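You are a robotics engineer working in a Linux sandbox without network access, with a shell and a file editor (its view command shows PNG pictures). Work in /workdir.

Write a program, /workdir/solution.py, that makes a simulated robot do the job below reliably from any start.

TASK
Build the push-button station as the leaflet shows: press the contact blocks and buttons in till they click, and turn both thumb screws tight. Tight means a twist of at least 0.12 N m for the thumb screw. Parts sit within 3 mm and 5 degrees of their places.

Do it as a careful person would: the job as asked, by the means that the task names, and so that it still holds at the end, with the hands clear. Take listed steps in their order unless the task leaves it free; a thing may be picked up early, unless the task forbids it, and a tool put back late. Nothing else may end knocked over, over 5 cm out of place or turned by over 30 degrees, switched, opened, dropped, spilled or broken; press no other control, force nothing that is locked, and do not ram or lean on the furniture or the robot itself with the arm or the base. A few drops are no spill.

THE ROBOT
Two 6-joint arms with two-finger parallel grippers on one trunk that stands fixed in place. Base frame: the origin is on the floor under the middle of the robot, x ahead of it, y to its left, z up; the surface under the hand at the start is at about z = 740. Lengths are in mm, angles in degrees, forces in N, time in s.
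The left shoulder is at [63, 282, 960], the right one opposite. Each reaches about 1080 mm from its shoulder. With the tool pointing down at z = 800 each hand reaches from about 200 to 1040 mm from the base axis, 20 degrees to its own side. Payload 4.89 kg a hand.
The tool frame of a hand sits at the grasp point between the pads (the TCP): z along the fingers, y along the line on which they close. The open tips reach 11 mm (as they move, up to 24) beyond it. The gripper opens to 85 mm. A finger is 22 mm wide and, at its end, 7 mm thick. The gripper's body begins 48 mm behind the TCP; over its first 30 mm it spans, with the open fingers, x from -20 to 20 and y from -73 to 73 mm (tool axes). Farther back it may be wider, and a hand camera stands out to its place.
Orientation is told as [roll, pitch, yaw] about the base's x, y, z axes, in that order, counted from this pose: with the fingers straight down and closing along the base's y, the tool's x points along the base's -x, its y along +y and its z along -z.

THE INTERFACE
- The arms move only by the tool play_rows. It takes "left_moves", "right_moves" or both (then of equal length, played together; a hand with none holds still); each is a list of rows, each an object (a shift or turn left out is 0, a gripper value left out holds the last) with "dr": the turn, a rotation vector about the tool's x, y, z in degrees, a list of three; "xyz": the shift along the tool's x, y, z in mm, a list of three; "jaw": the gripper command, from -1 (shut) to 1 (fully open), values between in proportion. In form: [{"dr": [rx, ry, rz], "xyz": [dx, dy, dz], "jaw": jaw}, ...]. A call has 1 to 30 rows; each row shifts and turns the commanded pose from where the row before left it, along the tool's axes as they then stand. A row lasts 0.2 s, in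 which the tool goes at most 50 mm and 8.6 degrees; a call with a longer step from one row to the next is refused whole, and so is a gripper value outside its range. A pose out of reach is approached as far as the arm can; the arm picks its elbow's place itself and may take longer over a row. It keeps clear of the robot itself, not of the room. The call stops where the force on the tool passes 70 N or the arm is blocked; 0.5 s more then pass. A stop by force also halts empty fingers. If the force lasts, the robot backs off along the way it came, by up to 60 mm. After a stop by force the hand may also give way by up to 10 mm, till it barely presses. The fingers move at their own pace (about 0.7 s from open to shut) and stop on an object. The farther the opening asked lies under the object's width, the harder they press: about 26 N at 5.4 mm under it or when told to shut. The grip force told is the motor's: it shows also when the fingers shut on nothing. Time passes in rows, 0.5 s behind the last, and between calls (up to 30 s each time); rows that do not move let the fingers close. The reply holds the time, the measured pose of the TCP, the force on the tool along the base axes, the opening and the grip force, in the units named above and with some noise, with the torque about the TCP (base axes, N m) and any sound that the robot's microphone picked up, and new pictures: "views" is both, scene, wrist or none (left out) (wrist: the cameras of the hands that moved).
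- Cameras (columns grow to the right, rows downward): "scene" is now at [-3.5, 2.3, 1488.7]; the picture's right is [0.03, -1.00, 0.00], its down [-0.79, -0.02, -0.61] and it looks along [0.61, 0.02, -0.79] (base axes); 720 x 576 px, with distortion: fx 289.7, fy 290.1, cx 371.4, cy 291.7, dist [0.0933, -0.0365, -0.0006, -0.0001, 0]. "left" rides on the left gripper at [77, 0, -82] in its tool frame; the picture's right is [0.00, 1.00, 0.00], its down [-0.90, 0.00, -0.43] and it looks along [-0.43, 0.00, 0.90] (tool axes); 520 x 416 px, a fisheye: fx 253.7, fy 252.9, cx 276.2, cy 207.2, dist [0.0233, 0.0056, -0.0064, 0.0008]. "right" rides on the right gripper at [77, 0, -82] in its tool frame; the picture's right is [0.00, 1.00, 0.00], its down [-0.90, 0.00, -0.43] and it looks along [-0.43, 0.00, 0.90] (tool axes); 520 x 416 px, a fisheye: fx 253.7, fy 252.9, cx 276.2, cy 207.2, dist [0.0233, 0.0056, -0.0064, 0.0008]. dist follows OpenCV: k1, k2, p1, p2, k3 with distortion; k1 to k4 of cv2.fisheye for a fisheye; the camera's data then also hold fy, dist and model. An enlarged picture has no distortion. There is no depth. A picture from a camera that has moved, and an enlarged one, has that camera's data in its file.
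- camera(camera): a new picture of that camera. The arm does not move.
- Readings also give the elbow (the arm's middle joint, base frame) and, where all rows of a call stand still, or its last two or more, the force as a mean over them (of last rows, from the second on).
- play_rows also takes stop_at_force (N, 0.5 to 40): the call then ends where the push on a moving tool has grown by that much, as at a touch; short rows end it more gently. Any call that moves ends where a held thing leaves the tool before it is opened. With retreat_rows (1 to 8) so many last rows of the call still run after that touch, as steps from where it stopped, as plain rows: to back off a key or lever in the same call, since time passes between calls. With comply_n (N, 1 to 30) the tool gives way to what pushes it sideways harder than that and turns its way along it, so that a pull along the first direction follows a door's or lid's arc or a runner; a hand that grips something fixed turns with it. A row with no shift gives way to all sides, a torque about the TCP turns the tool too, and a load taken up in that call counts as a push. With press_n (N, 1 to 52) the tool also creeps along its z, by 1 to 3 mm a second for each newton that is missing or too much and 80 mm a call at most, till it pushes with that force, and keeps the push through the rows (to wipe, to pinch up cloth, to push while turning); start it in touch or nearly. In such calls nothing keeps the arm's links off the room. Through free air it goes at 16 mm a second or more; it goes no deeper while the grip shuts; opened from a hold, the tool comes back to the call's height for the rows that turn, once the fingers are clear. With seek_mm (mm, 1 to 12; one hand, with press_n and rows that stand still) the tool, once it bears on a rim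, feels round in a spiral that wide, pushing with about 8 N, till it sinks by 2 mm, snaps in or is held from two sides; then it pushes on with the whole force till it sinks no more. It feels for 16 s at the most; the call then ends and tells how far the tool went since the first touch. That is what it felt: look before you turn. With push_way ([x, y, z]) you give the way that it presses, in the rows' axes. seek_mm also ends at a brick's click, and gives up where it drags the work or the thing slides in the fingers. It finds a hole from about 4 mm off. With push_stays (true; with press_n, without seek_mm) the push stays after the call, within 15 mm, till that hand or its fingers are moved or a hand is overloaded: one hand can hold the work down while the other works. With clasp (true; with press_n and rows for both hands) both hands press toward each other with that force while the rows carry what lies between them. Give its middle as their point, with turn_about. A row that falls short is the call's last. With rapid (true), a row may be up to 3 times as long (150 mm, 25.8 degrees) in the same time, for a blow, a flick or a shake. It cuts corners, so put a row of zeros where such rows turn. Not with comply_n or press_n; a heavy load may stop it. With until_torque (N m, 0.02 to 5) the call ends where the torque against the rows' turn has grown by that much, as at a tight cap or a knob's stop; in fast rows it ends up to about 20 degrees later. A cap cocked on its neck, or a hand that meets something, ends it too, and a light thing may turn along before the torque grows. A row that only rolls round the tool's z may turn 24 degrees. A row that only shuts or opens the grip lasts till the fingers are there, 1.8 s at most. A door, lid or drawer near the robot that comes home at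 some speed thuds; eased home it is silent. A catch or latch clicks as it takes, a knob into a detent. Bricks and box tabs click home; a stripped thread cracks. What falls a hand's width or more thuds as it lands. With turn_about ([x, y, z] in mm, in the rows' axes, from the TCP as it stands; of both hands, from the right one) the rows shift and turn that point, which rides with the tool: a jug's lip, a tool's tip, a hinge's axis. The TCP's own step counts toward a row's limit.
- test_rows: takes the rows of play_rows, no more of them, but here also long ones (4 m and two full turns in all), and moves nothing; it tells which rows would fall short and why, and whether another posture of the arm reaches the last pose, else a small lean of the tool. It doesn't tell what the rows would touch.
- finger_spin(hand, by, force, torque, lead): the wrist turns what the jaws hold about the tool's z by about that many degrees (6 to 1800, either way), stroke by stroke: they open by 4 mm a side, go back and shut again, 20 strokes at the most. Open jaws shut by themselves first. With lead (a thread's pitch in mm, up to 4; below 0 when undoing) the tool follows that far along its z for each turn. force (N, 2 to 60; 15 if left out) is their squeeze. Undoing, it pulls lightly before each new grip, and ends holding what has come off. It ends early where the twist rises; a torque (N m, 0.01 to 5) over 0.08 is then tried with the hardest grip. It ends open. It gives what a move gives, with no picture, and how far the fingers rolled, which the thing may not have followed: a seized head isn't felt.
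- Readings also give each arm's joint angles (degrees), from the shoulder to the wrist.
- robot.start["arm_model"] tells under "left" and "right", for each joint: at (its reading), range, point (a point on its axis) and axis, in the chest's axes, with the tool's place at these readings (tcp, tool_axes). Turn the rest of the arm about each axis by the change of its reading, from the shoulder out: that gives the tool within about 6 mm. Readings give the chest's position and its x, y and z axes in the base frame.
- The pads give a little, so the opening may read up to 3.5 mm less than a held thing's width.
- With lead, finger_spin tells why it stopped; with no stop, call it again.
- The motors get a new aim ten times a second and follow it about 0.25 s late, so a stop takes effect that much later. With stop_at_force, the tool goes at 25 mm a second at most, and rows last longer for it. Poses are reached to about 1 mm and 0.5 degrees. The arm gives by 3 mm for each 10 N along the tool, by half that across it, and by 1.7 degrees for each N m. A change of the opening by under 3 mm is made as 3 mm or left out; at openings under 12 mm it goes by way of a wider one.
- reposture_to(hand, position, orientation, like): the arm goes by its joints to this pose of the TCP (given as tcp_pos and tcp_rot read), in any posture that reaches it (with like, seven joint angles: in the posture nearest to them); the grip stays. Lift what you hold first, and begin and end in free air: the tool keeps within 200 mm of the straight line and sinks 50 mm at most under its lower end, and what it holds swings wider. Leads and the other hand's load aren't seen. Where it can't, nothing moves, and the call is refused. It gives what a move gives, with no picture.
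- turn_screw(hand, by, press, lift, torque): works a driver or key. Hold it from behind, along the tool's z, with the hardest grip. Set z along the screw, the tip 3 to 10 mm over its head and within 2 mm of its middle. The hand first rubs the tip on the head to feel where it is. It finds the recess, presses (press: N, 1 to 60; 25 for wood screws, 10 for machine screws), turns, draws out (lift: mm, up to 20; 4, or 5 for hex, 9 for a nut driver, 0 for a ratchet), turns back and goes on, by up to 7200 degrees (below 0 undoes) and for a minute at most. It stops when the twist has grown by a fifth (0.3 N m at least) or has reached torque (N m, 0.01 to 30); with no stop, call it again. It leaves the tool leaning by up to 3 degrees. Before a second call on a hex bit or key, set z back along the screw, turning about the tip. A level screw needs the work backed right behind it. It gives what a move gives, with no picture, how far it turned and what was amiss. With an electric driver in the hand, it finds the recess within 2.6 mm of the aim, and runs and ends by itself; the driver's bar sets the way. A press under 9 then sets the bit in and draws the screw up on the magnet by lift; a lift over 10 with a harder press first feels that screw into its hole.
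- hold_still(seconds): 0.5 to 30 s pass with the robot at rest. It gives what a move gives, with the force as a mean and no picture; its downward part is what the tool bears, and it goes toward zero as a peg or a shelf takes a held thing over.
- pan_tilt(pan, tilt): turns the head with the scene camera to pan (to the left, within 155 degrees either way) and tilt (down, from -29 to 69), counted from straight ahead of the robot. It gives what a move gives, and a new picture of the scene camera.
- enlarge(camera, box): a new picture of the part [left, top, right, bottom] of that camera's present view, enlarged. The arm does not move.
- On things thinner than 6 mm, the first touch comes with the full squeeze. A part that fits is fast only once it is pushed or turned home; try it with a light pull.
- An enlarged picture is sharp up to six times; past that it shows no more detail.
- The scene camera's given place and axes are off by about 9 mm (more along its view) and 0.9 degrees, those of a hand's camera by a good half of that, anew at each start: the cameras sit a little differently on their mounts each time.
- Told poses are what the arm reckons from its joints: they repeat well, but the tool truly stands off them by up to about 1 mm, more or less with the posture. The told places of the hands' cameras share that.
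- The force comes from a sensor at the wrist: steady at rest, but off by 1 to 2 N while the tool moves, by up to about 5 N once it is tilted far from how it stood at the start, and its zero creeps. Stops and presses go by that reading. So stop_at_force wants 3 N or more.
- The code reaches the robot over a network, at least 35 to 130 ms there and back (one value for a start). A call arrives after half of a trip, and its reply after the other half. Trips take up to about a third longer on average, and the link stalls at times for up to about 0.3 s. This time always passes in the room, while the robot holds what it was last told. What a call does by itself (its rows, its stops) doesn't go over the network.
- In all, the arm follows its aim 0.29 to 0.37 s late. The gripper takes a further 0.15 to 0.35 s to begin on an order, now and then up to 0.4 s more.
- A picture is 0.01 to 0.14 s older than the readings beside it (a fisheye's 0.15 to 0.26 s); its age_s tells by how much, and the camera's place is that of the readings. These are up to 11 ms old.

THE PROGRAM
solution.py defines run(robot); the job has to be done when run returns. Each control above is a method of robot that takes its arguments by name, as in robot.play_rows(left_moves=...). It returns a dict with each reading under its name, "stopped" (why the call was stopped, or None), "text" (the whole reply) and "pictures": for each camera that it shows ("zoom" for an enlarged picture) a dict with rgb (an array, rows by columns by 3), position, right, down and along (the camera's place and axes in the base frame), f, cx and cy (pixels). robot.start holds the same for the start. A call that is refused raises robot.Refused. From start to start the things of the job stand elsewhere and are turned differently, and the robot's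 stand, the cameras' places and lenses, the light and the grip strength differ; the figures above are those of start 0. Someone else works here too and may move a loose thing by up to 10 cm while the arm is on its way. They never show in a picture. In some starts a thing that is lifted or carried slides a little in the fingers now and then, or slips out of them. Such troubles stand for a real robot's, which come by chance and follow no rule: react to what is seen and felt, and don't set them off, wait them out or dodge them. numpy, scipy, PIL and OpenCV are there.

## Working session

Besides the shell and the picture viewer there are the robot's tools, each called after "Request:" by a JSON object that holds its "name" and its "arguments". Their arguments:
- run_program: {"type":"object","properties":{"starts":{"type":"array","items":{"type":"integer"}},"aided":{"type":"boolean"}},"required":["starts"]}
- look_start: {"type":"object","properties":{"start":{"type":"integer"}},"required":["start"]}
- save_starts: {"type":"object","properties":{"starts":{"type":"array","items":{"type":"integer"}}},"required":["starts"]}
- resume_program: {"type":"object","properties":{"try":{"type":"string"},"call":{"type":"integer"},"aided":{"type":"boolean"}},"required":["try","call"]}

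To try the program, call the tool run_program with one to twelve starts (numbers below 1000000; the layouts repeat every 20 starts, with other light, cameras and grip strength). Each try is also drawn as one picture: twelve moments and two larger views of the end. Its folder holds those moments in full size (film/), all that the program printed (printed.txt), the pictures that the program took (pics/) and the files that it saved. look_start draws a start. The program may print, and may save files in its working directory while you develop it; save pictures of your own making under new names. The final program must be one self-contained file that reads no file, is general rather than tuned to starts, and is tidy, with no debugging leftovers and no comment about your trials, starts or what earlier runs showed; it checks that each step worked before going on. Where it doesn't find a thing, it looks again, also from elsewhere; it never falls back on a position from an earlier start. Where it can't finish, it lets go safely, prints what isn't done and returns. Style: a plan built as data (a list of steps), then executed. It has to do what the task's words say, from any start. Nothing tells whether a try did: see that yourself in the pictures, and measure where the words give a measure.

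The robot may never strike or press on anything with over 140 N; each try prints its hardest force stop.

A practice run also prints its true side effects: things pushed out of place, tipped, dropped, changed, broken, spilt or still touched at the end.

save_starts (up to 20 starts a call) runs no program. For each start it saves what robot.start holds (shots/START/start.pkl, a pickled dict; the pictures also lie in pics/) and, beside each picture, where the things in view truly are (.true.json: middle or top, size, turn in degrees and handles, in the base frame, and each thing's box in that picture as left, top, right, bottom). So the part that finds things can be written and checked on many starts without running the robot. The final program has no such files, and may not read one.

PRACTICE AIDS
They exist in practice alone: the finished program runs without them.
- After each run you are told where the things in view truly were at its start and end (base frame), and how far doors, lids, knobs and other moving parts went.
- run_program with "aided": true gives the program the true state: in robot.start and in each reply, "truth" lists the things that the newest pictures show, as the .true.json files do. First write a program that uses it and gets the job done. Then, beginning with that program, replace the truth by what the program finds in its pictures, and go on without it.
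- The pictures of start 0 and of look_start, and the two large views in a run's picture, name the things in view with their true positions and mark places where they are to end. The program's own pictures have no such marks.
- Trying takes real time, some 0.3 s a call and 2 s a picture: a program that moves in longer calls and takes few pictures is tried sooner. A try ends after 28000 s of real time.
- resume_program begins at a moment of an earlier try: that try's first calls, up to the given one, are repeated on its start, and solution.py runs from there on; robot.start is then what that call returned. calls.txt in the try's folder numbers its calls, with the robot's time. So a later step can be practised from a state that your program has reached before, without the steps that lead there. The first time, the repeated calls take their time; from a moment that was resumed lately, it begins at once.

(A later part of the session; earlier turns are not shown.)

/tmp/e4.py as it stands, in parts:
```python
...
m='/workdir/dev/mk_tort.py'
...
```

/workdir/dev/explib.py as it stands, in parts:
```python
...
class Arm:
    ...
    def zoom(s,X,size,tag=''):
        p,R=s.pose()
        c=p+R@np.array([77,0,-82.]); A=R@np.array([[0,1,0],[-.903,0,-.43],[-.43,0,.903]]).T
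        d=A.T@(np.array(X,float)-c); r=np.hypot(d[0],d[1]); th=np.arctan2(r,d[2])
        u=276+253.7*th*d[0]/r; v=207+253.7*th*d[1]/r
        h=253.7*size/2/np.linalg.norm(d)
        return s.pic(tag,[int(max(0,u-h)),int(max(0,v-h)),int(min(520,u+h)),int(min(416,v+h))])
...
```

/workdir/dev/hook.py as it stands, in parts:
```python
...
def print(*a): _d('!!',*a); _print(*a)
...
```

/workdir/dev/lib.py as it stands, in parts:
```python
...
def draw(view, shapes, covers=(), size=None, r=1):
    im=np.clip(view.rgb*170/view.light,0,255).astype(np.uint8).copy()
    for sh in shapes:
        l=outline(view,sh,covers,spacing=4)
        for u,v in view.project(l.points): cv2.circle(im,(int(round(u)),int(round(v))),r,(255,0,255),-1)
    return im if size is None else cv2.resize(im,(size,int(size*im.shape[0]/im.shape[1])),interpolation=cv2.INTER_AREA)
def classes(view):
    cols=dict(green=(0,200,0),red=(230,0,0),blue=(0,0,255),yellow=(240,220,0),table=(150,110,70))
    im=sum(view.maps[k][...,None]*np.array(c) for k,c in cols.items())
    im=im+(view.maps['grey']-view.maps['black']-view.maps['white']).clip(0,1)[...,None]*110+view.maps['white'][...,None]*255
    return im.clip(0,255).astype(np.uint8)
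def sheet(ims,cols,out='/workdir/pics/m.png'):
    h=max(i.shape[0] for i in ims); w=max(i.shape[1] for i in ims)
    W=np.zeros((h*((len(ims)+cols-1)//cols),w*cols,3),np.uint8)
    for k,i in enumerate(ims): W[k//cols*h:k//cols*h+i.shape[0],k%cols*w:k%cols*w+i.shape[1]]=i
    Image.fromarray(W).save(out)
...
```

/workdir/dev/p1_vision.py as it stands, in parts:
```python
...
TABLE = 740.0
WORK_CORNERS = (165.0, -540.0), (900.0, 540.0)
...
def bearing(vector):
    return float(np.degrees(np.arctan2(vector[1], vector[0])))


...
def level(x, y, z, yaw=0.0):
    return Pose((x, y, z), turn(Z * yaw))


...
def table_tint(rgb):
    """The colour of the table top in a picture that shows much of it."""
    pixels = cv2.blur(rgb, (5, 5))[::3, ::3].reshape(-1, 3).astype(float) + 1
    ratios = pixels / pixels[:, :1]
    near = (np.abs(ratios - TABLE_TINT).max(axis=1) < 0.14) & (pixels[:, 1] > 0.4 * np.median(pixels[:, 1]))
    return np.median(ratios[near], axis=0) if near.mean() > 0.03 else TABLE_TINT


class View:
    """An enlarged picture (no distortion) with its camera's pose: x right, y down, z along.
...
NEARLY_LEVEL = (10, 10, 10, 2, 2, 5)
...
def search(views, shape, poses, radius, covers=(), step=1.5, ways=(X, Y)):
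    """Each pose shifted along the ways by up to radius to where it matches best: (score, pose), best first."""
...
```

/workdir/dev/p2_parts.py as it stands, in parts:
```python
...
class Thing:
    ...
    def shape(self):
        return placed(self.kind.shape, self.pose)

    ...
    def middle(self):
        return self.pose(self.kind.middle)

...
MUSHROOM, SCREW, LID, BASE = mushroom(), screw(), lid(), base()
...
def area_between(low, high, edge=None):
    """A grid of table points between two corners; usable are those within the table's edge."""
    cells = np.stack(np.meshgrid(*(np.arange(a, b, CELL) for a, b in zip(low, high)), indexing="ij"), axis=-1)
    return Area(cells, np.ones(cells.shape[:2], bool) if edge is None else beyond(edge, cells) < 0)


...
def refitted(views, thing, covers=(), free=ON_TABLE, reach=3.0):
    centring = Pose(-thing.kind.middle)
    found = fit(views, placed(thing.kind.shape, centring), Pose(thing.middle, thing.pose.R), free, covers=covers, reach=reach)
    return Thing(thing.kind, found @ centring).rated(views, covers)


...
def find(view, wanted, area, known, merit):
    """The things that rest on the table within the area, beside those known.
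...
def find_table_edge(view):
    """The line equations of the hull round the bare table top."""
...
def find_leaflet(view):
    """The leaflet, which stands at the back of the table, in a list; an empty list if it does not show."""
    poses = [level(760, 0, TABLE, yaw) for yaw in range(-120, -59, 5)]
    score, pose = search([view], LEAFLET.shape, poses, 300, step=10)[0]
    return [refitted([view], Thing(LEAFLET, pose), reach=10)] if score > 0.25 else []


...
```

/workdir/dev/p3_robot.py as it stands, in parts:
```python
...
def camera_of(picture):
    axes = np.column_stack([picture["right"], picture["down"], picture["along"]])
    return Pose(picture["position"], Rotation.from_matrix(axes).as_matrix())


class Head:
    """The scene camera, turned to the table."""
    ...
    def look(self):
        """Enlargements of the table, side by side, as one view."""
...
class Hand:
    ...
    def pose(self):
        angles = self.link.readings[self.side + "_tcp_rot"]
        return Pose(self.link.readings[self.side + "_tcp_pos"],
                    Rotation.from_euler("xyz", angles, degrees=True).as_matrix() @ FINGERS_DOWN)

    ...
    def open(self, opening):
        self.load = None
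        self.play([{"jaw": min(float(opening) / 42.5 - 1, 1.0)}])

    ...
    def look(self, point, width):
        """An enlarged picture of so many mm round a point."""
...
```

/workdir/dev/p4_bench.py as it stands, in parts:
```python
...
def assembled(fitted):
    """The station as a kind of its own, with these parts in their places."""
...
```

Request:
{"name": "run_program", "arguments": {"starts": [81,82,84,85,87,88,90,91,1234,20515,377016,908077]}}

```text
start 81: the program ran to its end; ended at 440 s after 134 calls; force stops 0; side effects: none; picture: runs/037_start81/film.png
truly, at the start (base frame, mm): station base middle [478.0, 136.0, 762.0], turned -160.0 degrees; station lid middle [641.0, -153.0, 753.0], turned -117.0 degrees; contact block middle [489.0, -52.0, 747.0], turned -70.0 degrees; push button middle [409.0, -199.0, 756.0], turned 112.0 degrees; contact block middle [602.0, 319.0, 747.0], turned 107.0 degrees; push button middle [403.0, -106.0, 756.0], turned 141.0 degrees; contact block middle [479.0, 267.0, 747.0], turned 2.0 degrees; push button middle [554.0, 21.0, 756.0], turned -174.0 degrees; contact block middle [435.0, 317.0, 747.0], turned -99.0 degrees; mushroom button middle [503.0, -115.0, 762.0], turned -72.0 degrees; thumb screw middle [713.0, 218.0, 759.0], turned 68.0 degrees; thumb screw middle [694.0, 172.0, 759.0], turned 68.0 degrees; screw stand middle [704.0, 195.0, 750.0], turned -112.0 degrees; leaflet middle [864.0, -47.0, 873.0], turned -92.0 degrees; shipping label middle [613.0, -530.0, 815.0], turned -90.0 degrees; stick box middle [390.0, -475.0, 754.0], turned -90.0 degrees
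truly, at the end (base frame, mm): station base middle [478.0, 136.0, 762.0], turned -160.0 degrees; station lid middle [641.0, -153.0, 753.0], turned -117.0 degrees; contact block middle [489.0, -52.0, 747.0], turned -70.0 degrees; push button middle [409.0, -199.0, 756.0], turned 112.0 degrees; contact block middle [602.0, 319.0, 747.0], turned 107.0 degrees; push button middle [403.0, -106.0, 756.0], turned 141.0 degrees; contact block middle [479.0, 267.0, 747.0], turned 2.0 degrees; push button middle [554.0, 21.0, 756.0], turned -174.0 degrees; contact block middle [435.0, 317.0, 747.0], turned -99.0 degrees; mushroom button middle [503.0, -115.0, 762.0], turned -72.0 degrees; thumb screw middle [713.0, 218.0, 759.0], turned 68.0 degrees; thumb screw middle [694.0, 172.0, 759.0], turned 68.0 degrees
finding the parts: the station is not where it was seen
finding the parts: the station is not where it was seen
finding the parts: the station is not where it was seen
finding the parts: the station is not where it was seen
finding the parts: the station is not where it was seen
finding the parts: the station is not where it was seen
finding the parts: the station is not where it was seen
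finding the parts: the station is not where it was seen
finding the parts: the station is not where it was seen
finding the parts: the station is not where it was seen
finding the parts: the station is not where it was seen
finding the parts: the station is not where it was seen
finding the parts: the station is not where it was seen
finding the parts: the station is not where it was seen
finding the parts: the station is not where it was seen
finding the parts: the station is not where it was seen
finding the parts: the station is not where it was seen
finding the parts: the station is not where it was seen
finding the parts: the station is not where it was seen
finding the parts: the station is not where it was seen
Not done: finding the parts, first green contact block, second green contact block, third green contact block, red contact block, lid, first thumb screw, second thumb screw, green button, blue button, white button, mushroom button

start 82: the program ran to its end; ended at 1022 s after 403 calls; force stops 0; side effects: none; picture: runs/037_start82/film.png
truly, at the start (base frame, mm): station base middle [525.0, 35.0, 762.0], turned -91.0 degrees; station lid middle [400.0, -60.0, 753.0], turned 115.0 degrees; contact block middle [646.0, 74.0, 747.0], turned -105.0 degrees; push button middle [612.0, -20.0, 756.0], turned 147.0 degrees; contact block middle [540.0, 389.0, 747.0], turned -59.0 degrees; push button middle [491.0, -336.0, 756.0], turned 139.0 degrees; contact block middle [622.0, 150.0, 747.0], turned -65.0 degrees; push button middle [523.0, -258.0, 756.0], turned 81.0 degrees; contact block middle [528.0, 246.0, 747.0], turned -27.0 degrees; mushroom button middle [344.0, -311.0, 762.0], turned -146.0 degrees; thumb screw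 middle [655.0, 334.0, 759.0], turned 58.0 degrees; thumb screw middle [629.0, 291.0, 759.0], turned 58.0 degrees; screw stand middle [642.0, 313.0, 750.0], turned -122.0 degrees; leaflet middle [843.0, -2.0, 873.0], turned -84.0 degrees; shipping label middle [613.0, -530.0, 815.0], turned -90.0 degrees; label feeder middle [651.0, -530.0, 777.0], turned -90.0 degrees
truly, at the end (base frame, mm): station base middle [523.0, 35.0, 762.0], turned -91.0 degrees; station lid middle [523.0, 27.0, 775.0], turned -91.0 degrees; contact block middle [524.0, 90.0, 758.0], turned 89.0 degrees; push button middle [524.0, 90.0, 791.0], turned 104.0 degrees; contact block middle [523.0, 6.0, 758.0], turned 90.0 degrees; push button middle [523.0, 48.0, 791.0], turned 72.0 degrees; contact block middle [524.0, 48.0, 758.0], turned 89.0 degrees; push button middle [523.0, 6.0, 791.0], turned 150.0 degrees; contact block middle [523.0, -36.0, 758.0], turned 90.0 degrees; mushroom button middle [522.0, -36.0, 796.0], turned -78.0 degrees; thumb screw middle [522.0, -75.0, 787.0], turned 39.0 degrees; thumb screw middle [524.0, 129.0, 787.0], turned 38.0 degrees
The station is built.

start 84: the program ran to its end; ended at 1020 s after 395 calls; force stops 0; side effects: none; picture: runs/037_start84/film.png
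truly, at the start (base frame, mm): station base middle [582.0, 70.0, 762.0], turned -92.0 degrees; station lid middle [742.0, 202.0, 753.0], turned -86.0 degrees; contact block middle [672.0, -9.0, 747.0], turned -91.0 degrees; push button middle [540.0, -203.0, 756.0], turned 111.0 degrees; contact block middle [501.0, 337.0, 747.0], turned -37.0 degrees; push button middle [499.0, 26.0, 756.0], turned -150.0 degrees; contact block middle [399.0, 238.0, 747.0], turned 37.0 degrees; push button middle [671.0, -248.0, 756.0], turned 82.0 degrees; contact block middle [664.0, 308.0, 747.0], turned -87.0 degrees; mushroom button middle [550.0, -141.0, 762.0], turned -98.0 degrees; thumb screw middle [604.0, 295.0, 759.0], turned 74.0 degrees; thumb screw middle [590.0, 247.0, 759.0], turned 74.0 degrees; shipping label middle [663.0, -480.0, 815.0], turned -90.0 degrees; screw stand middle [597.0, 271.0, 750.0], turned -106.0 degrees; label feeder middle [701.0, -480.0, 777.0], turned -90.0 degrees; wrist camera middle [553.0, -470.0, 758.0], turned -86.0 degrees
truly, at the end (base frame, mm): station base middle [577.0, 66.0, 762.0], turned -90.0 degrees; station lid middle [577.0, 57.0, 775.0], turned -90.0 degrees; contact block middle [577.0, 120.0, 758.0], turned -90.0 degrees; push button middle [577.0, 120.0, 791.0], turned 168.0 degrees; contact block middle [577.0, 36.0, 758.0], turned 90.0 degrees; push button middle [577.0, 78.0, 791.0], turned -90.0 degrees; contact block middle [577.0, 78.0, 758.0], turned 90.0 degrees; push button middle [577.0, 36.0, 791.0], turned 150.0 degrees; contact block middle [577.0, -6.0, 758.0], turned 89.0 degrees; mushroom button middle [577.0, -6.0, 796.0], turned -34.0 degrees; thumb screw middle [577.0, -45.0, 787.0], turned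 51.0 degrees; thumb screw middle [577.0, 159.0, 787.0], turned 52.0 degrees
The station is built.

start 85: the program ran to its end; ended at 1071 s after 396 calls; force stops 0; side effects: none; picture: runs/037_start85/film.png
truly, at the start (base frame, mm): station base middle [458.0, 19.0, 762.0], turned -88.0 degrees; station lid middle [584.0, 50.0, 753.0], turned -112.0 degrees; contact block middle [371.0, 144.0, 747.0], turned -65.0 degrees; push button middle [491.0, -276.0, 756.0], turned 74.0 degrees; contact block middle [623.0, 258.0, 747.0], turned 31.0 degrees; push button middle [384.0, -432.0, 756.0], turned 136.0 degrees; contact block middle [355.0, 74.0, 747.0], turned 83.0 degrees; push button middle [380.0, 8.0, 756.0], turned -43.0 degrees; contact block middle [343.0, 316.0, 747.0], turned 63.0 degrees; mushroom button middle [406.0, -141.0, 762.0], turned -1.0 degrees; thumb screw middle [510.0, 306.0, 759.0], turned 114.0 degrees; thumb screw middle [531.0, 260.0, 759.0], turned 114.0 degrees; leaflet middle [787.0, 100.0, 873.0], turned -91.0 degrees; screw stand middle [521.0, 283.0, 750.0], turned -66.0 degrees; shipping label middle [563.0, -580.0, 815.0], turned -90.0 degrees; label feeder middle [601.0, -580.0, 777.0], turned -90.0 degrees
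truly, at the end (base frame, mm): station base middle [446.0, 24.0, 762.0], turned -87.0 degrees; station lid middle [447.0, 16.0, 775.0], turned -87.0 degrees; contact block middle [446.0, 37.0, 758.0], turned 93.0 degrees; push button middle [444.0, 79.0, 791.0], turned 144.0 degrees; contact block middle [448.0, -5.0, 758.0], turned 93.0 degrees; push button middle [446.0, 37.0, 791.0], turned -166.0 degrees; contact block middle [444.0, 79.0, 758.0], turned 94.0 degrees; push button middle [447.0, -5.0, 791.0], turned 16.0 degrees; contact block middle [449.0, -47.0, 758.0], turned 93.0 degrees; mushroom button middle [449.0, -47.0, 796.0], turned 43.0 degrees; thumb screw middle [451.0, -86.0, 787.0], turned 95.0 degrees; thumb screw middle [442.0, 118.0, 787.0], turned 96.0 degrees
The station is built.

start 87: the program ran to its end; ended at 1171 s after 475 calls; force stops 0; side effects: none; picture: runs/037_start87/film.png
truly, at the start (base frame, mm): station base middle [430.0, 265.0, 762.0], turned -107.0 degrees; station lid middle [621.0, 68.0, 753.0], turned -85.0 degrees; contact block middle [703.0, 316.0, 747.0], turned 73.0 degrees; push button middle [534.0, -379.0, 756.0], turned 22.0 degrees; contact block middle [619.0, 285.0, 747.0], turned 82.0 degrees; push button middle [419.0, -51.0, 756.0], turned -8.0 degrees; contact block middle [296.0, 44.0, 747.0], turned 131.0 degrees; push button middle [303.0, 177.0, 756.0], turned 52.0 degrees; contact block middle [318.0, 237.0, 747.0], turned 94.0 degrees; mushroom button middle [456.0, -132.0, 762.0], turned -128.0 degrees; thumb screw middle [555.0, 338.0, 759.0], turned 86.0 degrees; thumb screw middle [552.0, 288.0, 759.0], turned 86.0 degrees; screw stand middle [554.0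, 313.0, 750.0], turned -94.0 degrees; leaflet middle [800.0, -1.0, 873.0], turned -90.0 degrees; shipping label middle [563.0, -530.0, 815.0], turned -90.0 degrees; label feeder middle [601.0, -530.0, 777.0], turned -90.0 degrees
truly, at the end (base frame, mm): station base middle [419.0, 264.0, 762.0], turned -107.0 degrees; station lid middle [417.0, 256.0, 775.0], turned -107.0 degrees; contact block middle [411.0, 235.0, 758.0], turned 73.0 degrees; push button middle [435.0, 316.0, 791.0], turned 87.0 degrees; contact block middle [435.0, 316.0, 758.0], turned 73.0 degrees; push button middle [423.0, 276.0, 791.0], turned 59.0 degrees; contact block middle [423.0, 276.0, 758.0], turned 73.0 degrees; push button middle [411.0, 236.0, 791.0], turned -12.0 degrees; contact block middle [398.0, 195.0, 758.0], turned 73.0 degrees; mushroom button middle [398.0, 196.0, 796.0], turned -91.0 degrees; thumb screw middle [387.0, 158.0, 787.0], turned 81.0 degrees; thumb screw middle [447.0, 353.0, 787.0], turned 47.0 degrees
white button: the white button slipped out of the left hand
The station is built.

start 88: the program ran to its end; ended at 1173 s after 451 calls; force stops 0; side effects: none; picture: runs/037_start88/film.png
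truly, at the start (base frame, mm): station base middle [447.0, 61.0, 762.0], turned 85.0 degrees; station lid middle [565.0, -8.0, 753.0], turned 91.0 degrees; contact block middle [648.0, 169.0, 747.0], turned -44.0 degrees; push button middle [373.0, -248.0, 756.0], turned -46.0 degrees; contact block middle [498.0, 366.0, 747.0], turned -75.0 degrees; push button middle [534.0, -382.0, 756.0], turned -82.0 degrees; contact block middle [326.0, 192.0, 747.0], turned 0.0 degrees; push button middle [328.0, -65.0, 756.0], turned -38.0 degrees; contact block middle [597.0, 241.0, 747.0], turned -134.0 degrees; mushroom button middle [574.0, -290.0, 762.0], turned -68.0 degrees; thumb screw middle [525.0, 294.0, 759.0], turned 71.0 degrees; thumb screw middle [509.0, 246.0, 759.0], turned 71.0 degrees; shipping label middle [563.0, -580.0, 815.0], turned -90.0 degrees; screw stand middle [517.0, 270.0, 750.0], turned -109.0 degrees; label feeder middle [601.0, -580.0, 777.0], turned -90.0 degrees; wrist camera middle [453.0, -570.0, 758.0], turned -86.0 degrees
truly, at the end (base frame, mm): station base middle [444.0, 60.0, 762.0], turned 84.0 degrees; station lid middle [445.0, 69.0, 775.0], turned 84.0 degrees; contact block middle [439.0, 6.0, 758.0], turned 85.0 degrees; push button middle [438.0, 6.0, 791.0], turned 5.0 degrees; contact block middle [447.0, 90.0, 758.0], turned 84.0 degrees; push button middle [443.0, 48.0, 791.0], turned -147.0 degrees; contact block middle [443.0, 48.0, 758.0], turned 84.0 degrees; push button middle [447.0, 90.0, 791.0], turned -103.0 degrees; contact block middle [451.0, 132.0, 758.0], turned 85.0 degrees; mushroom button middle [451.0, 131.0, 796.0], turned -3.0 degrees; thumb screw middle [454.0, 170.0, 787.0], turned 46.0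 degrees; thumb screw middle [435.0, -33.0, 787.0], turned 43.0 degrees
finding the parts: the views of the station do not agree
first green contact block: the fingers met 0 mm instead of the green block
The station is built.

start 90: the program ran to its end; ended at 1058 s after 402 calls; force stops 0; side effects: none; picture: runs/037_start90/film.png
truly, at the start (base frame, mm): station base middle [351.0, -15.0, 762.0], turned -87.0 degrees; station lid middle [599.0, 7.0, 753.0], turned 74.0 degrees; contact block middle [439.0, 270.0, 747.0], turned -151.0 degrees; push button middle [495.0, -241.0, 756.0], turned -7.0 degrees; contact block middle [746.0, 320.0, 747.0], turned -75.0 degrees; push button middle [467.0, -118.0, 756.0], turned -108.0 degrees; contact block middle [420.0, 169.0, 747.0], turned 133.0 degrees; push button middle [619.0, -223.0, 756.0], turned -125.0 degrees; contact block middle [571.0, 376.0, 747.0], turned 74.0 degrees; mushroom button middle [449.0, 3.0, 762.0], turned -30.0 degrees; thumb screw middle [533.0, 256.0, 759.0], turned 113.0 degrees; thumb screw middle [553.0, 211.0, 759.0], turned 113.0 degrees; shipping label middle [613.0, -580.0, 815.0], turned -90.0 degrees; label feeder middle [651.0, -580.0, 777.0], turned -90.0 degrees; screw stand middle [543.0, 233.0, 750.0], turned -67.0 degrees; wrist camera middle [503.0, -570.0, 758.0], turned -86.0 degrees
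truly, at the end (base frame, mm): station base middle [343.0, -17.0, 762.0], turned -87.0 degrees; station lid middle [344.0, -26.0, 775.0], turned -87.0 degrees; contact block middle [343.0, -5.0, 758.0], turned 93.0 degrees; push button middle [340.0, 37.0, 791.0], turned 57.0 degrees; contact block middle [345.0, -47.0, 758.0], turned 93.0 degrees; push button middle [343.0, -5.0, 791.0], turned -55.0 degrees; contact block middle [340.0, 37.0, 758.0], turned 94.0 degrees; push button middle [345.0, -47.0, 791.0], turned 171.0 degrees; contact block middle [347.0, -89.0, 758.0], turned 93.0 degrees; mushroom button middle [347.0, -89.0, 796.0], turned 31.0 degrees; thumb screw middle [350.0, -128.0, 787.0], turned 82.0 degrees; thumb screw middle [338.0, 76.0, 787.0], turned 118.0 degrees
The station is built.

start 91: the program ran to its end; ended at 1048 s after 389 calls; force stops 0; side effects: none; picture: runs/037_start91/film.png
truly, at the start (base frame, mm): station base middle [448.0, 86.0, 762.0], turned -85.0 degrees; station lid middle [656.0, -83.0, 753.0], turned -72.0 degrees; contact block middle [506.0, 265.0, 747.0], turned -168.0 degrees; push button middle [543.0, -70.0, 756.0], turned 147.0 degrees; contact block middle [602.0, 91.0, 747.0], turned -86.0 degrees; push button middle [392.0, -132.0, 756.0], turned -43.0 degrees; contact block middle [450.0, 335.0, 747.0], turned -97.0 degrees; push button middle [394.0, -372.0, 756.0], turned 120.0 degrees; contact block middle [648.0, 245.0, 747.0], turned -94.0 degrees; mushroom button middle [409.0, -264.0, 762.0], turned -121.0 degrees; thumb screw middle [638.0, 350.0, 759.0], turned 114.0 degrees; thumb screw middle [659.0, 304.0, 759.0], turned 114.0 degrees; screw stand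 middle [648.0, 327.0, 750.0], turned -66.0 degrees; leaflet middle [915.0, 21.0, 873.0], turned -87.0 degrees
truly, at the end (base frame, mm): station base middle [442.0, 75.0, 762.0], turned -87.0 degrees; station lid middle [442.0, 66.0, 775.0], turned -87.0 degrees; contact block middle [441.0, 87.0, 758.0], turned 93.0 degrees; push button middle [439.0, 129.0, 791.0], turned 103.0 degrees; contact block middle [439.0, 129.0, 758.0], turned 93.0 degrees; push button middle [441.0, 87.0, 791.0], turned 5.0 degrees; contact block middle [443.0, 45.0, 758.0], turned 93.0 degrees; push button middle [443.0, 45.0, 791.0], turned 65.0 degrees; contact block middle [445.0, 3.0, 758.0], turned 92.0 degrees; mushroom button middle [445.0, 3.0, 796.0], turned 173.0 degrees; thumb screw middle [438.0, 168.0, 787.0], turned 90.0 degrees; thumb screw middle [447.0, -36.0, 787.0], turned 102.0 degrees
The station is built.

start 1234: the program ran to its end; ended at 1023 s after 395 calls; force stops 0; side effects: none; picture: runs/037_start1234/film.png
truly, at the start (base frame, mm): station base middle [507.0, 60.0, 762.0], turned -102.0 degrees; station lid middle [636.0, 46.0, 753.0], turned -90.0 degrees; contact block middle [480.0, 285.0, 747.0], turned -64.0 degrees; push button middle [381.0, -158.0, 756.0], turned -76.0 degrees; contact block middle [339.0, 442.0, 747.0], turned 172.0 degrees; push button middle [549.0, -141.0, 756.0], turned -127.0 degrees; contact block middle [465.0, 348.0, 747.0], turned 63.0 degrees; push button middle [376.0, 19.0, 756.0], turned 13.0 degrees; contact block middle [311.0, 208.0, 747.0], turned 163.0 degrees; mushroom button middle [397.0, -267.0, 762.0], turned -32.0 degrees; thumb screw middle [632.0, 360.0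, 759.0], turned 104.0 degrees; thumb screw middle [644.0, 312.0, 759.0], turned 104.0 degrees; shipping label middle [563.0, -480.0, 815.0], turned -90.0 degrees; label feeder middle [601.0, -480.0, 777.0], turned -90.0 degrees; screw stand middle [638.0, 336.0, 750.0], turned -76.0 degrees; leaflet middle [795.0, 47.0, 873.0], turned -95.0 degrees
truly, at the end (base frame, mm): station base middle [508.0, 56.0, 762.0], turned -103.0 degrees; station lid middle [506.0, 47.0, 775.0], turned -103.0 degrees; contact block middle [520.0, 109.0, 758.0], turned 78.0 degrees; push button middle [520.0, 108.0, 791.0], turned -42.0 degrees; contact block middle [501.0, 27.0, 758.0], turned 77.0 degrees; push button middle [511.0, 67.0, 791.0], turned -81.0 degrees; contact block middle [510.0, 68.0, 758.0], turned 77.0 degrees; push button middle [501.0, 26.0, 791.0], turned 58.0 degrees; contact block middle [492.0, -14.0, 758.0], turned 78.0 degrees; mushroom button middle [492.0, -15.0, 796.0], turned 23.0 degrees; thumb screw middle [483.0, -52.0, 787.0], turned 65.0 degrees; thumb screw middle [529.0, 147.0, 787.0], turned 73.0 degrees
The station is built.

start 20515: the program ran to its end; ended at 1005 s after 390 calls; force stops 0; side effects: none; picture: runs/037_start20515/film.png
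truly, at the start (base frame, mm): station base middle [308.0, -69.0, 762.0], turned -82.0 degrees; station lid middle [549.0, -13.0, 753.0], turned -79.0 degrees; contact block middle [405.0, 164.0, 747.0], turned 127.0 degrees; push button middle [356.0, -317.0, 756.0], turned 176.0 degrees; contact block middle [608.0, 257.0, 747.0], turned 165.0 degrees; push button middle [407.0, -91.0, 756.0], turned -118.0 degrees; contact block middle [328.0, 101.0, 747.0], turned 121.0 degrees; push button middle [489.0, -382.0, 756.0], turned -15.0 degrees; contact block middle [254.0, 178.0, 747.0], turned -3.0 degrees; mushroom button middle [354.0, -247.0, 762.0], turned 141.0 degrees; thumb screw middle [436.0, 299.0, 759.0], turned 76.0 degrees; thumb screw middle [425.0, 251.0, 759.0], turned 76.0 degrees; shipping label middle [513.0, -580.0, 815.0], turned -90.0 degrees; leaflet middle [771.0, -21.0, 873.0], turned -89.0 degrees; label feeder middle [551.0, -580.0, 777.0], turned -90.0 degrees; wrist camera middle [403.0, -570.0, 758.0], turned -86.0 degrees
truly, at the end (base frame, mm): station base middle [307.0, -67.0, 762.0], turned -82.0 degrees; station lid middle [309.0, -76.0, 775.0], turned -82.0 degrees; contact block middle [306.0, -55.0, 758.0], turned 97.0 degrees; push button middle [300.0, -13.0, 791.0], turned 114.0 degrees; contact block middle [311.0, -97.0, 758.0], turned 97.0 degrees; push button middle [306.0, -55.0, 791.0], turned -169.0 degrees; contact block middle [300.0, -13.0, 758.0], turned 98.0 degrees; push button middle [312.0, -96.0, 791.0], turned -62.0 degrees; contact block middle [317.0, -138.0, 758.0], turned 97.0 degrees; mushroom button middle [317.0, -138.0, 796.0], turned 82.0 degrees; thumb screw middle [322.0, -177.0,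 787.0], turned 62.0 degrees; thumb screw middle [295.0, 25.0, 787.0], turned 65.0 degrees
The station is built.

start 377016: the program ran to its end; ended at 1059 s after 406 calls; force stops 0; side effects: none; picture: runs/037_start377016/film.png
truly, at the start (base frame, mm): station base middle [514.0, 26.0, 762.0], turned -88.0 degrees; station lid middle [656.0, -9.0, 753.0], turned -98.0 degrees; contact block middle [675.0, 251.0, 747.0], turned -117.0 degrees; push button middle [511.0, -367.0, 756.0], turned 117.0 degrees; contact block middle [607.0, 197.0, 747.0], turned -174.0 degrees; push button middle [604.0, -260.0, 756.0], turned 123.0 degrees; contact block middle [401.0, 235.0, 747.0], turned -60.0 degrees; push button middle [430.0, 55.0, 756.0], turned 43.0 degrees; contact block middle [375.0, 110.0, 747.0], turned -91.0 degrees; mushroom button middle [391.0, -135.0, 762.0], turned -77.0 degrees; thumb screw middle [516.0, 255.0, 759.0], turned 98.0 degrees; thumb screw middle [523.0, 205.0, 759.0], turned 98.0 degrees; screw stand middle [519.0, 230.0, 750.0], turned -82.0 degrees; leaflet middle [836.0, -44.0, 873.0], turned -83.0 degrees; shipping label middle [613.0, -530.0, 815.0], turned -90.0 degrees; stick box middle [390.0, -475.0, 754.0], turned -90.0 degrees
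truly, at the end (base frame, mm): station base middle [508.0, 21.0, 762.0], turned -88.0 degrees; station lid middle [509.0, 13.0, 775.0], turned -88.0 degrees; contact block middle [510.0, -8.0, 758.0], turned 93.0 degrees; push button middle [506.0, 76.0, 791.0], turned 68.0 degrees; contact block middle [506.0, 76.0, 758.0], turned 94.0 degrees; push button middle [508.0, 34.0, 791.0], turned 60.0 degrees; contact block middle [508.0, 34.0, 758.0], turned 93.0 degrees; push button middle [510.0, -8.0, 791.0], turned 99.0 degrees; contact block middle [511.0, -50.0, 758.0], turned 92.0 degrees; mushroom button middle [512.0, -50.0, 796.0], turned -22.0 degrees; thumb screw middle [513.0, -89.0, 787.0], turned 80.0 degrees; thumb screw middle [504.0, 115.0, 787.0], turned 92.0 degrees
red contact block: the red block did not go in
The station is built.

start 908077: the program ran to its end; ended at 1045 s after 397 calls; force stops 0; side effects: none; picture: runs/037_start908077/film.png
truly, at the start (base frame, mm): station base middle [512.0, 38.0, 762.0], turned -93.0 degrees; station lid middle [635.0, -9.0, 753.0], turned -107.0 degrees; contact block middle [417.0, -46.0, 747.0], turned 147.0 degrees; push button middle [459.0, -335.0, 756.0], turned -44.0 degrees; contact block middle [446.0, 295.0, 747.0], turned -127.0 degrees; push button middle [481.0, -222.0, 756.0], turned -51.0 degrees; contact block middle [380.0, 368.0, 747.0], turned -3.0 degrees; push button middle [422.0, -259.0, 756.0], turned -160.0 degrees; contact block middle [565.0, 402.0, 747.0], turned -49.0 degrees; mushroom button middle [337.0, 81.0, 762.0], turned -160.0 degrees; thumb screw middle [619.0, 284.0, 759.0], turned 88.0 degrees; thumb screw middle [618.0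, 234.0, 759.0], turned 88.0 degrees; screw stand middle [618.0, 259.0, 750.0], turned -92.0 degrees; leaflet middle [863.0, 81.0, 873.0], turned -88.0 degrees; shipping label middle [613.0, -530.0, 815.0], turned -90.0 degrees; stick box middle [390.0, -475.0, 754.0], turned -90.0 degrees
truly, at the end (base frame, mm): station base middle [509.0, 27.0, 762.0], turned -94.0 degrees; station lid middle [508.0, 19.0, 775.0], turned -95.0 degrees; contact block middle [513.0, 81.0, 758.0], turned -95.0 degrees; push button middle [513.0, 81.0, 791.0], turned -110.0 degrees; contact block middle [509.0, 40.0, 758.0], turned 86.0 degrees; push button middle [510.0, 40.0, 791.0], turned 6.0 degrees; contact block middle [506.0, -2.0, 758.0], turned 86.0 degrees; push button middle [506.0, -2.0, 791.0], turned -103.0 degrees; contact block middle [503.0, -44.0, 758.0], turned 85.0 degrees; mushroom button middle [503.0, -44.0, 796.0], turned -114.0 degrees; thumb screw middle [500.0, -83.0, 787.0], turned 61.0 degrees; thumb screw middle [516.0, 120.0, 787.0], turned 70.0 degrees
The station is built.
```

```bash
cd /workdir; ls runs/037_start81/pics | head -30; cat dev/x_short.py; cat dev/lib.py; cat dev/show.py; python3 - <<'E'
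import glob,cv2,numpy as np
fs=sorted(glob.glob('/workdir/runs/037_start81/pics/*zoom.png'))[:6]
t=[cv2.resize(cv2.imread(f),(520,int(520*cv2.imread(f).shape[0]/cv2.imread(f).shape[1]))) for f in fs]
H=max(x.shape[0] for x in t); t=[np.pad(x,((0,H-x.shape[0]),(0,0),(0,0))) for x in t]
cv2.imwrite('/workdir/pics/m.png',np.vstack([np.hstack(t[:3]),np.hstack(t[3:6])])); print(fs)
E
```

```text
000_left.json
000_left.png
000_right.json
000_right.png
000_scene.json
000_scene.png
001_scene.json
001_scene.png
005_zoom.json
005_zoom.png
006_zoom.json
006_zoom.png
010_zoom.json
010_zoom.png
013_zoom.json
013_zoom.png
014_zoom.json
014_zoom.png
018_zoom.json
018_zoom.png
021_zoom.json
021_zoom.png
022_zoom.json
022_zoom.png
027_zoom.json
027_zoom.png
031_zoom.json
031_zoom.png
032_zoom.json
032_zoom.png
PLAN[:]=PLAN[:3]+PLAN[-1:]; ATTEMPTS=2
_bi2=Bench.__init__
def _b2(self,robot,parts): _bi2(self,robot,[GREEN_BLOCK]*3+[RED_BLOCK,LID,SCREW,SCREW,GREEN_BUTTON,BLUE_BUTTON,WHITE_BUTTON,MUSHROOM])
Bench.__init__=_b2
"""dev: executes the program parts in one namespace"""
import re, pickle, glob, json, time, os
from PIL import Image
_D='/workdir/dev/'
for _f in sorted(glob.glob(_D+'p[0-9]_*.py')): exec(compile(open(_f).read(),_f,'exec'))
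_PLAN=[s for s in PLAN if s.action not in (go_over,uncover)]
def campose(p):
    A=np.column_stack([p['right'],p['down'],p['along']]); U,_,V=np.linalg.svd(A)
    return Pose(p['position'],U@V)
def draw(view, shapes, covers=(), size=None, r=1):
    im=np.clip(view.rgb*170/view.light,0,255).astype(np.uint8).copy()
    for sh in shapes:
        l=outline(view,sh,covers,spacing=4)
        for u,v in view.project(l.points): cv2.circle(im,(int(round(u)),int(round(v))),r,(255,0,255),-1)
    return im if size is None else cv2.resize(im,(size,int(size*im.shape[0]/im.shape[1])),interpolation=cv2.INTER_AREA)
def classes(view):
    cols=dict(green=(0,200,0),red=(230,0,0),blue=(0,0,255),yellow=(240,220,0),table=(150,110,70))
    im=sum(view.maps[k][...,None]*np.array(c) for k,c in cols.items())
    im=im+(view.maps['grey']-view.maps['black']-view.maps['white']).clip(0,1)[...,None]*110+view.maps['white'][...,None]*255
    return im.clip(0,255).astype(np.uint8)
def sheet(ims,cols,out='/workdir/pics/m.png'):
    h=max(i.shape[0] for i in ims); w=max(i.shape[1] for i in ims)
    W=np.zeros((h*((len(ims)+cols-1)//cols),w*cols,3),np.uint8)
    for k,i in enumerate(ims): W[k//cols*h:k//cols*h+i.shape[0],k%cols*w:k%cols*w+i.shape[1]]=i
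    Image.fromarray(W).save(out)
KINDS={k.name:k for k in [GREEN_BLOCK,RED_BLOCK,GREEN_BUTTON,BLUE_BUTTON,WHITE_BUTTON,MUSHROOM,SCREW,LID,BASE,STAND,LEAFLET]}
def loadviews(run):
    if not os.path.exists(run): run=glob.glob(f'/workdir/runs/{run}*')[0]
    m=re.search('VARIANT (.)',open(run+'/dbg.txt').read()); keep=dict(A=[1,2,3,4],B=[5],C=[5,6,7],D=[5,8,9,10,11])[m[1]] if m else []
    PLAN[:]=[_PLAN[k] for k in [0]+keep+[k for k in range(1,13) if k not in keep]]
    return pickle.load(open(run+'/views.pkl','rb'))
def mkview(r):
    rgb=cv2.imdecode(r['jpg'],1)[...,::-1]
    return View(dict(rgb=rgb,f=r['f'],cx=r['cx'],cy=r['cy']),Pose(*r['cam']),r['tint'],[Solid(None,p) for p in r['covers']],r.get('edge') if len(r['covers']) else None)
def kindof(name,r):
    if name=='station' and 'parts' in r: return assembled([(KINDS[k],Pose(p)) for k,p in r['parts']])
    if name=='station': return assembled([(s.kind,s.place) for s in PLAN if s.kind][:r['fitted']])
    return KINDS[name]
def thingof(f,r):
    t=Thing(kindof(f[0],r),Pose(f[2],f[3])); t.score=f[4]; return t
def drawcovers(view,im):
    for s in view.covers:
        h=cv2.convexHull(np.clip(view.project(s.points),-1e4,1e4).astype(np.int32)); cv2.polylines(im,[h],True,(0,255,255),1)
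    return im
# show.py run n1,n2 [size] [c]: views with best fits
import sys; exec(open('/workdir/dev/lib.py').read())
V=loadviews(sys.argv[1]); ns=[int(x) for x in sys.argv[2].split(',')]; size=int(sys.argv[3]) if len(sys.argv)>3 else 420
mode=sys.argv[4] if len(sys.argv)>4 else ''
ims=[]
for n in ns:
    r=V[n]; v=mkview(r); best=[]
    for f in sorted(r['fits'],key=lambda f:-f[4]):
        t=thingof(f,r)
        if all(length(t.middle-o.middle)>15 or (o.kind.name!=t.kind.name and (o.kind.oblong or t.kind.oblong)) for o in best): best.append(t)
    print(n,r['who'],v.size,[(t.kind.name,round(t.score,2)) for t in best][:16])
    im=drawcovers(v,draw(v,[t.shape for t in best] if 'n' not in mode else []))
    cv2.putText(im,str(n),(5,25),0,0.9,(255,255,0),2)
    rs=lambda im: cv2.resize(im,(size,int(size*im.shape[0]/im.shape[1])),interpolation=cv2.INTER_AREA)
    ims.append(rs(im))
    if 'c' in mode: ims.append(rs(classes(v)))
sheet(ims,max(1,min(len(ims),1400//size)))
['/workdir/runs/037_start81/pics/005_zoom.png', '/workdir/runs/037_start81/pics/006_zoom.png', '/workdir/runs/037_start81/pics/010_zoom.png', '/workdir/runs/037_start81/pics/013_zoom.png', '/workdir/runs/037_start81/pics/014_zoom.png', '/workdir/runs/037_start81/pics/018_zoom.png']
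```

View /workdir/pics/m.png

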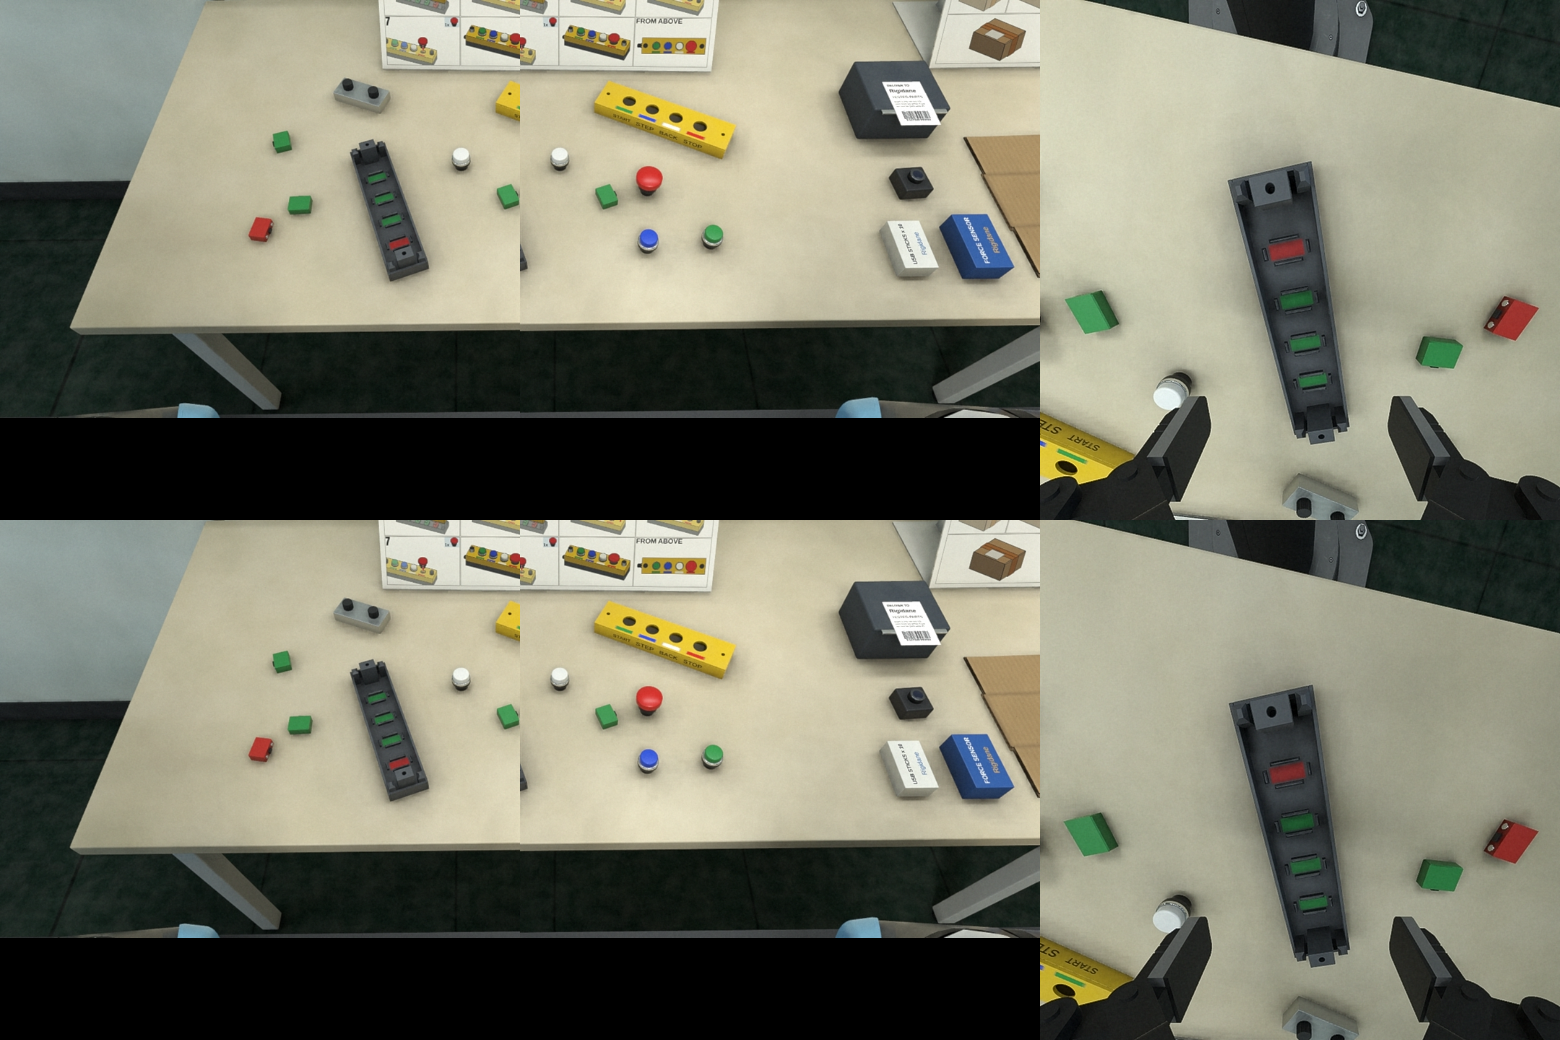

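```bash
cd /workdir; cat runs/037_start81/pics/010_zoom.json | head -c 700; echo; cat > dev/t15.py <<'E'
import sys; exec(open('/workdir/dev/lib.py').read())
D=sys.argv[1]+'/pics/'
def pic(n):
    p=json.load(open(D+n+'.json')); p['rgb']=np.array(Image.open(D+n+'.png').convert('RGB')); return p
class L:
    q=['001_scene','005_zoom','006_zoom']
    def call(s,c,**k): n=s.q.pop(0); return dict(pictures={n.split('_')[1]:pic(n)})
h=Head(L()); v=h.look(); edge=find_table_edge(v); area=area_between(*WORK_CORNERS,edge)
st=assembled([]); known=find_leaflet(v)
F=find(v,{LID:1,st:1},area,known,lambda t:t.score)
for t in F: print(t.kind.name,t.middle,t.pose.yaw,t.score)
thing=[t for t in F if t.kind is st][0]
p=pic(sys.argv[2]); tint=table_tint(pic('000_left')['rgb']); print('tint',tint,table_tint(p['rgb']))
view=View(p,camera_of(p),tint,(),edge)
poses = [level(*thing.middle[:2], TABLE, bearing(thing.pose.R[:, 0]) + yaw) for yaw in (-3, 0, 3, 177, 180, 183)]
S=search([view], st.shape, poses, 40, step=2.5)
for s,q in S: print(round(s,2),q.p,q.yaw)
matches=[Thing(st,q) for _,q in S[:4]]
for reach in (6,2):
    matches=[refitted([view],m,free=NEARLY_LEVEL,reach=reach) for m in matches]; print([(round(m.score,2),m.pose.p.round(1).tolist(),round(m.pose.yaw,1)) for m in matches])
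best=max(matches,key=lambda m:m.score)
sheet([draw(view,[best.shape],size=600),cv2.resize(classes(view),(600,600)),draw(v,[t.shape for t in F],size=1200)[:, :600],draw(v,[t.shape for t in F],size=1200)[:, 600:]],2)
E
python3 dev/t15.py runs/037_start81 010_zoom
```

```text
{"position": [393.2, 120.6, 965.9], "right": [-0.1557, 0.9878, -0.0024], "down": [0.8904, 0.1414, 0.4329], "along": [0.4279, 0.0653, -0.9015], "f": 261.8, "cx": 261.4, "cy": 350.9, "age_s": 0.189}
lid [ 622.32999566 -154.97693402  753.        ] -116.05621027891937 0.7313964825979671
station [448.42533065 128.30267984 751.        ] -159.5247528511859 0.8787406969835414
tint [1.   0.9  0.72] [1.         0.99002488 0.85397359]
0.27 [470.92533065 133.30267984 740.        ] -159.5247528511859
0.25 [470.92533065 130.80267984 740.        ] -162.5247528511859
0.21 [470.92533065 133.30267984 740.        ] -156.5247528511859
0.16 [470.92533065 133.30267984 740.        ] 20.475247148814105
0.15 [470.92533065 130.80267984 740.        ] 17.475247148814105
0.12 [470.92533065 133.30267984 740.        ] 23.475247148814105
[(0.26, [472.3, 131.9, 733.8], -160.3), (0.26, [472.3, 131.9, 733.8], -160.3), (0.26, [472.3, 131.9, 733.8], -160.3), (0.14, [472.2, 131.9, 733.8], 19.7)]
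[(0.26, [472.3, 131.9, 733.7], -160.3), (0.26, [472.3, 131.9, 733.7], -160.3), (0.26, [472.3, 131.9, 733.7], -160.3), (0.14, [472.3, 131.9, 733.7], 19.7)]
```

View /workdir/pics/m.png

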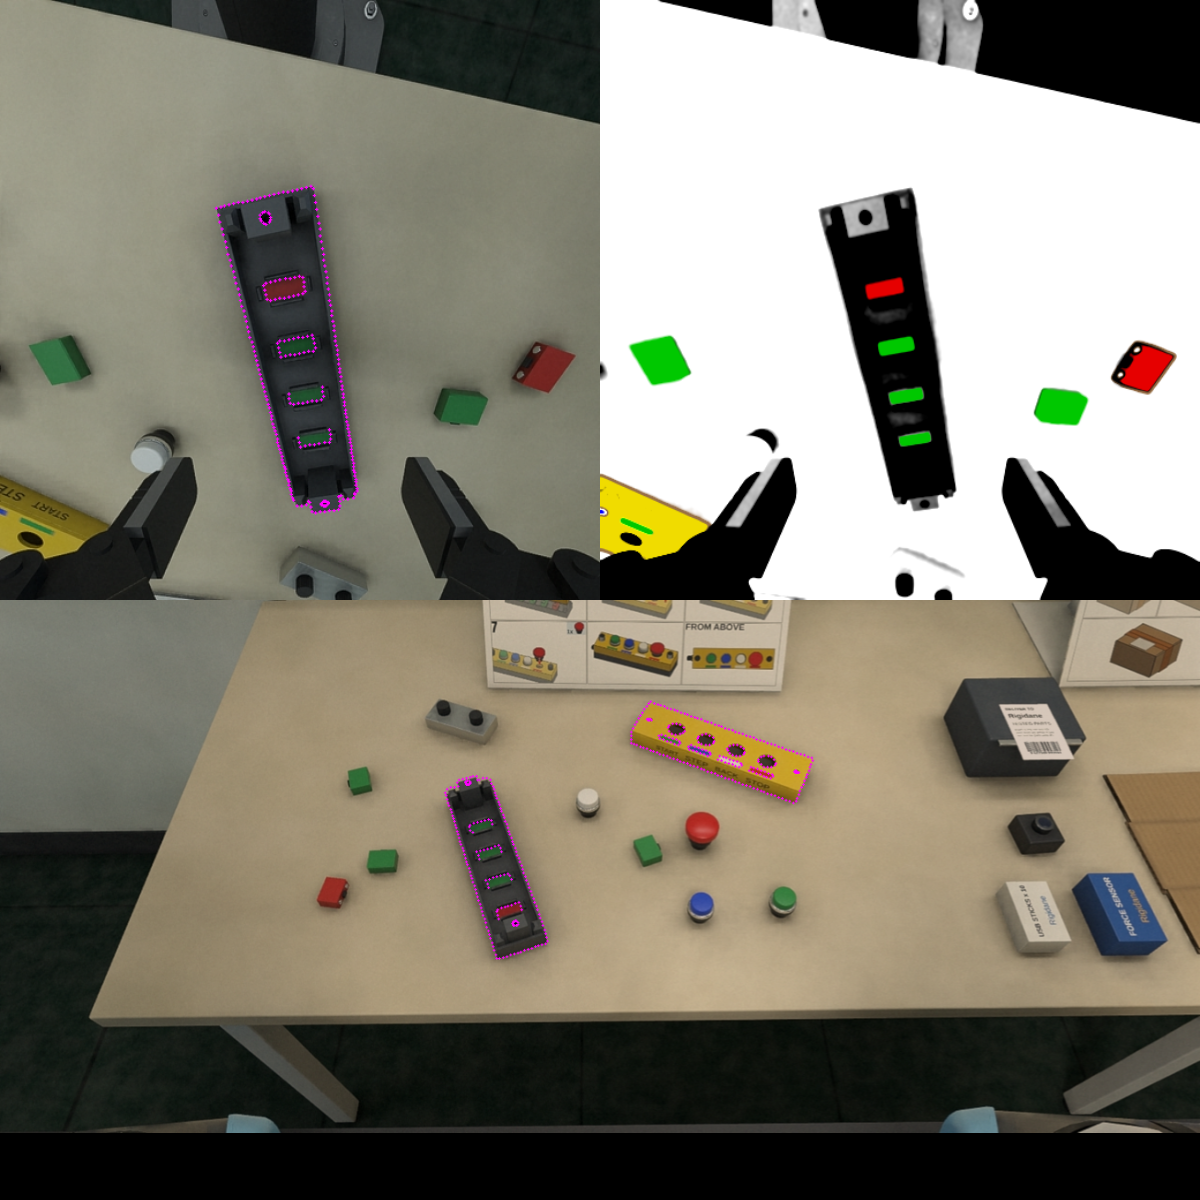

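Request:
{"name": "save_starts", "arguments": {"starts": [100,101,102,103,104,105,106,107,108,109,110,111,112,113,114,115,116,117,118,119]}}

```text
shots/100: start.pkl, pics/000_scene.true.json, pics/000_right.true.json, pics/000_left.true.json
shots/101: start.pkl, pics/000_scene.true.json, pics/000_right.true.json, pics/000_left.true.json
shots/102: start.pkl, pics/000_scene.true.json, pics/000_right.true.json, pics/000_left.true.json
shots/103: start.pkl, pics/000_scene.true.json, pics/000_right.true.json, pics/000_left.true.json
shots/104: start.pkl, pics/000_scene.true.json, pics/000_right.true.json, pics/000_left.true.json
shots/105: start.pkl, pics/000_scene.true.json, pics/000_right.true.json, pics/000_left.true.json
shots/106: start.pkl, pics/000_scene.true.json, pics/000_right.true.json, pics/000_left.true.json
shots/107: start.pkl, pics/000_scene.true.json, pics/000_right.true.json, pics/000_left.true.json
shots/108: start.pkl, pics/000_scene.true.json, pics/000_right.true.json, pics/000_left.true.json
shots/109: start.pkl, pics/000_scene.true.json, pics/000_right.true.json, pics/000_left.true.json
shots/110: start.pkl, pics/000_scene.true.json, pics/000_right.true.json, pics/000_left.true.json
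shots/111: start.pkl, pics/000_scene.true.json, pics/000_right.true.json, pics/000_left.true.json
shots/112: start.pkl, pics/000_scene.true.json, pics/000_right.true.json, pics/000_left.true.json
shots/113: start.pkl, pics/000_scene.true.json, pics/000_right.true.json, pics/000_left.true.json
shots/114: start.pkl, pics/000_scene.true.json, pics/000_right.true.json, pics/000_left.true.json
shots/115: start.pkl, pics/000_scene.true.json, pics/000_right.true.json, pics/000_left.true.json
shots/116: start.pkl, pics/000_scene.true.json, pics/000_right.true.json, pics/000_left.true.json
shots/117: start.pkl, pics/000_scene.true.json, pics/000_right.true.json, pics/000_left.true.json
shots/118: start.pkl, pics/000_scene.true.json, pics/000_right.true.json, pics/000_left.true.json
shots/119: start.pkl, pics/000_scene.true.json, pics/000_right.true.json, pics/000_left.true.json
```

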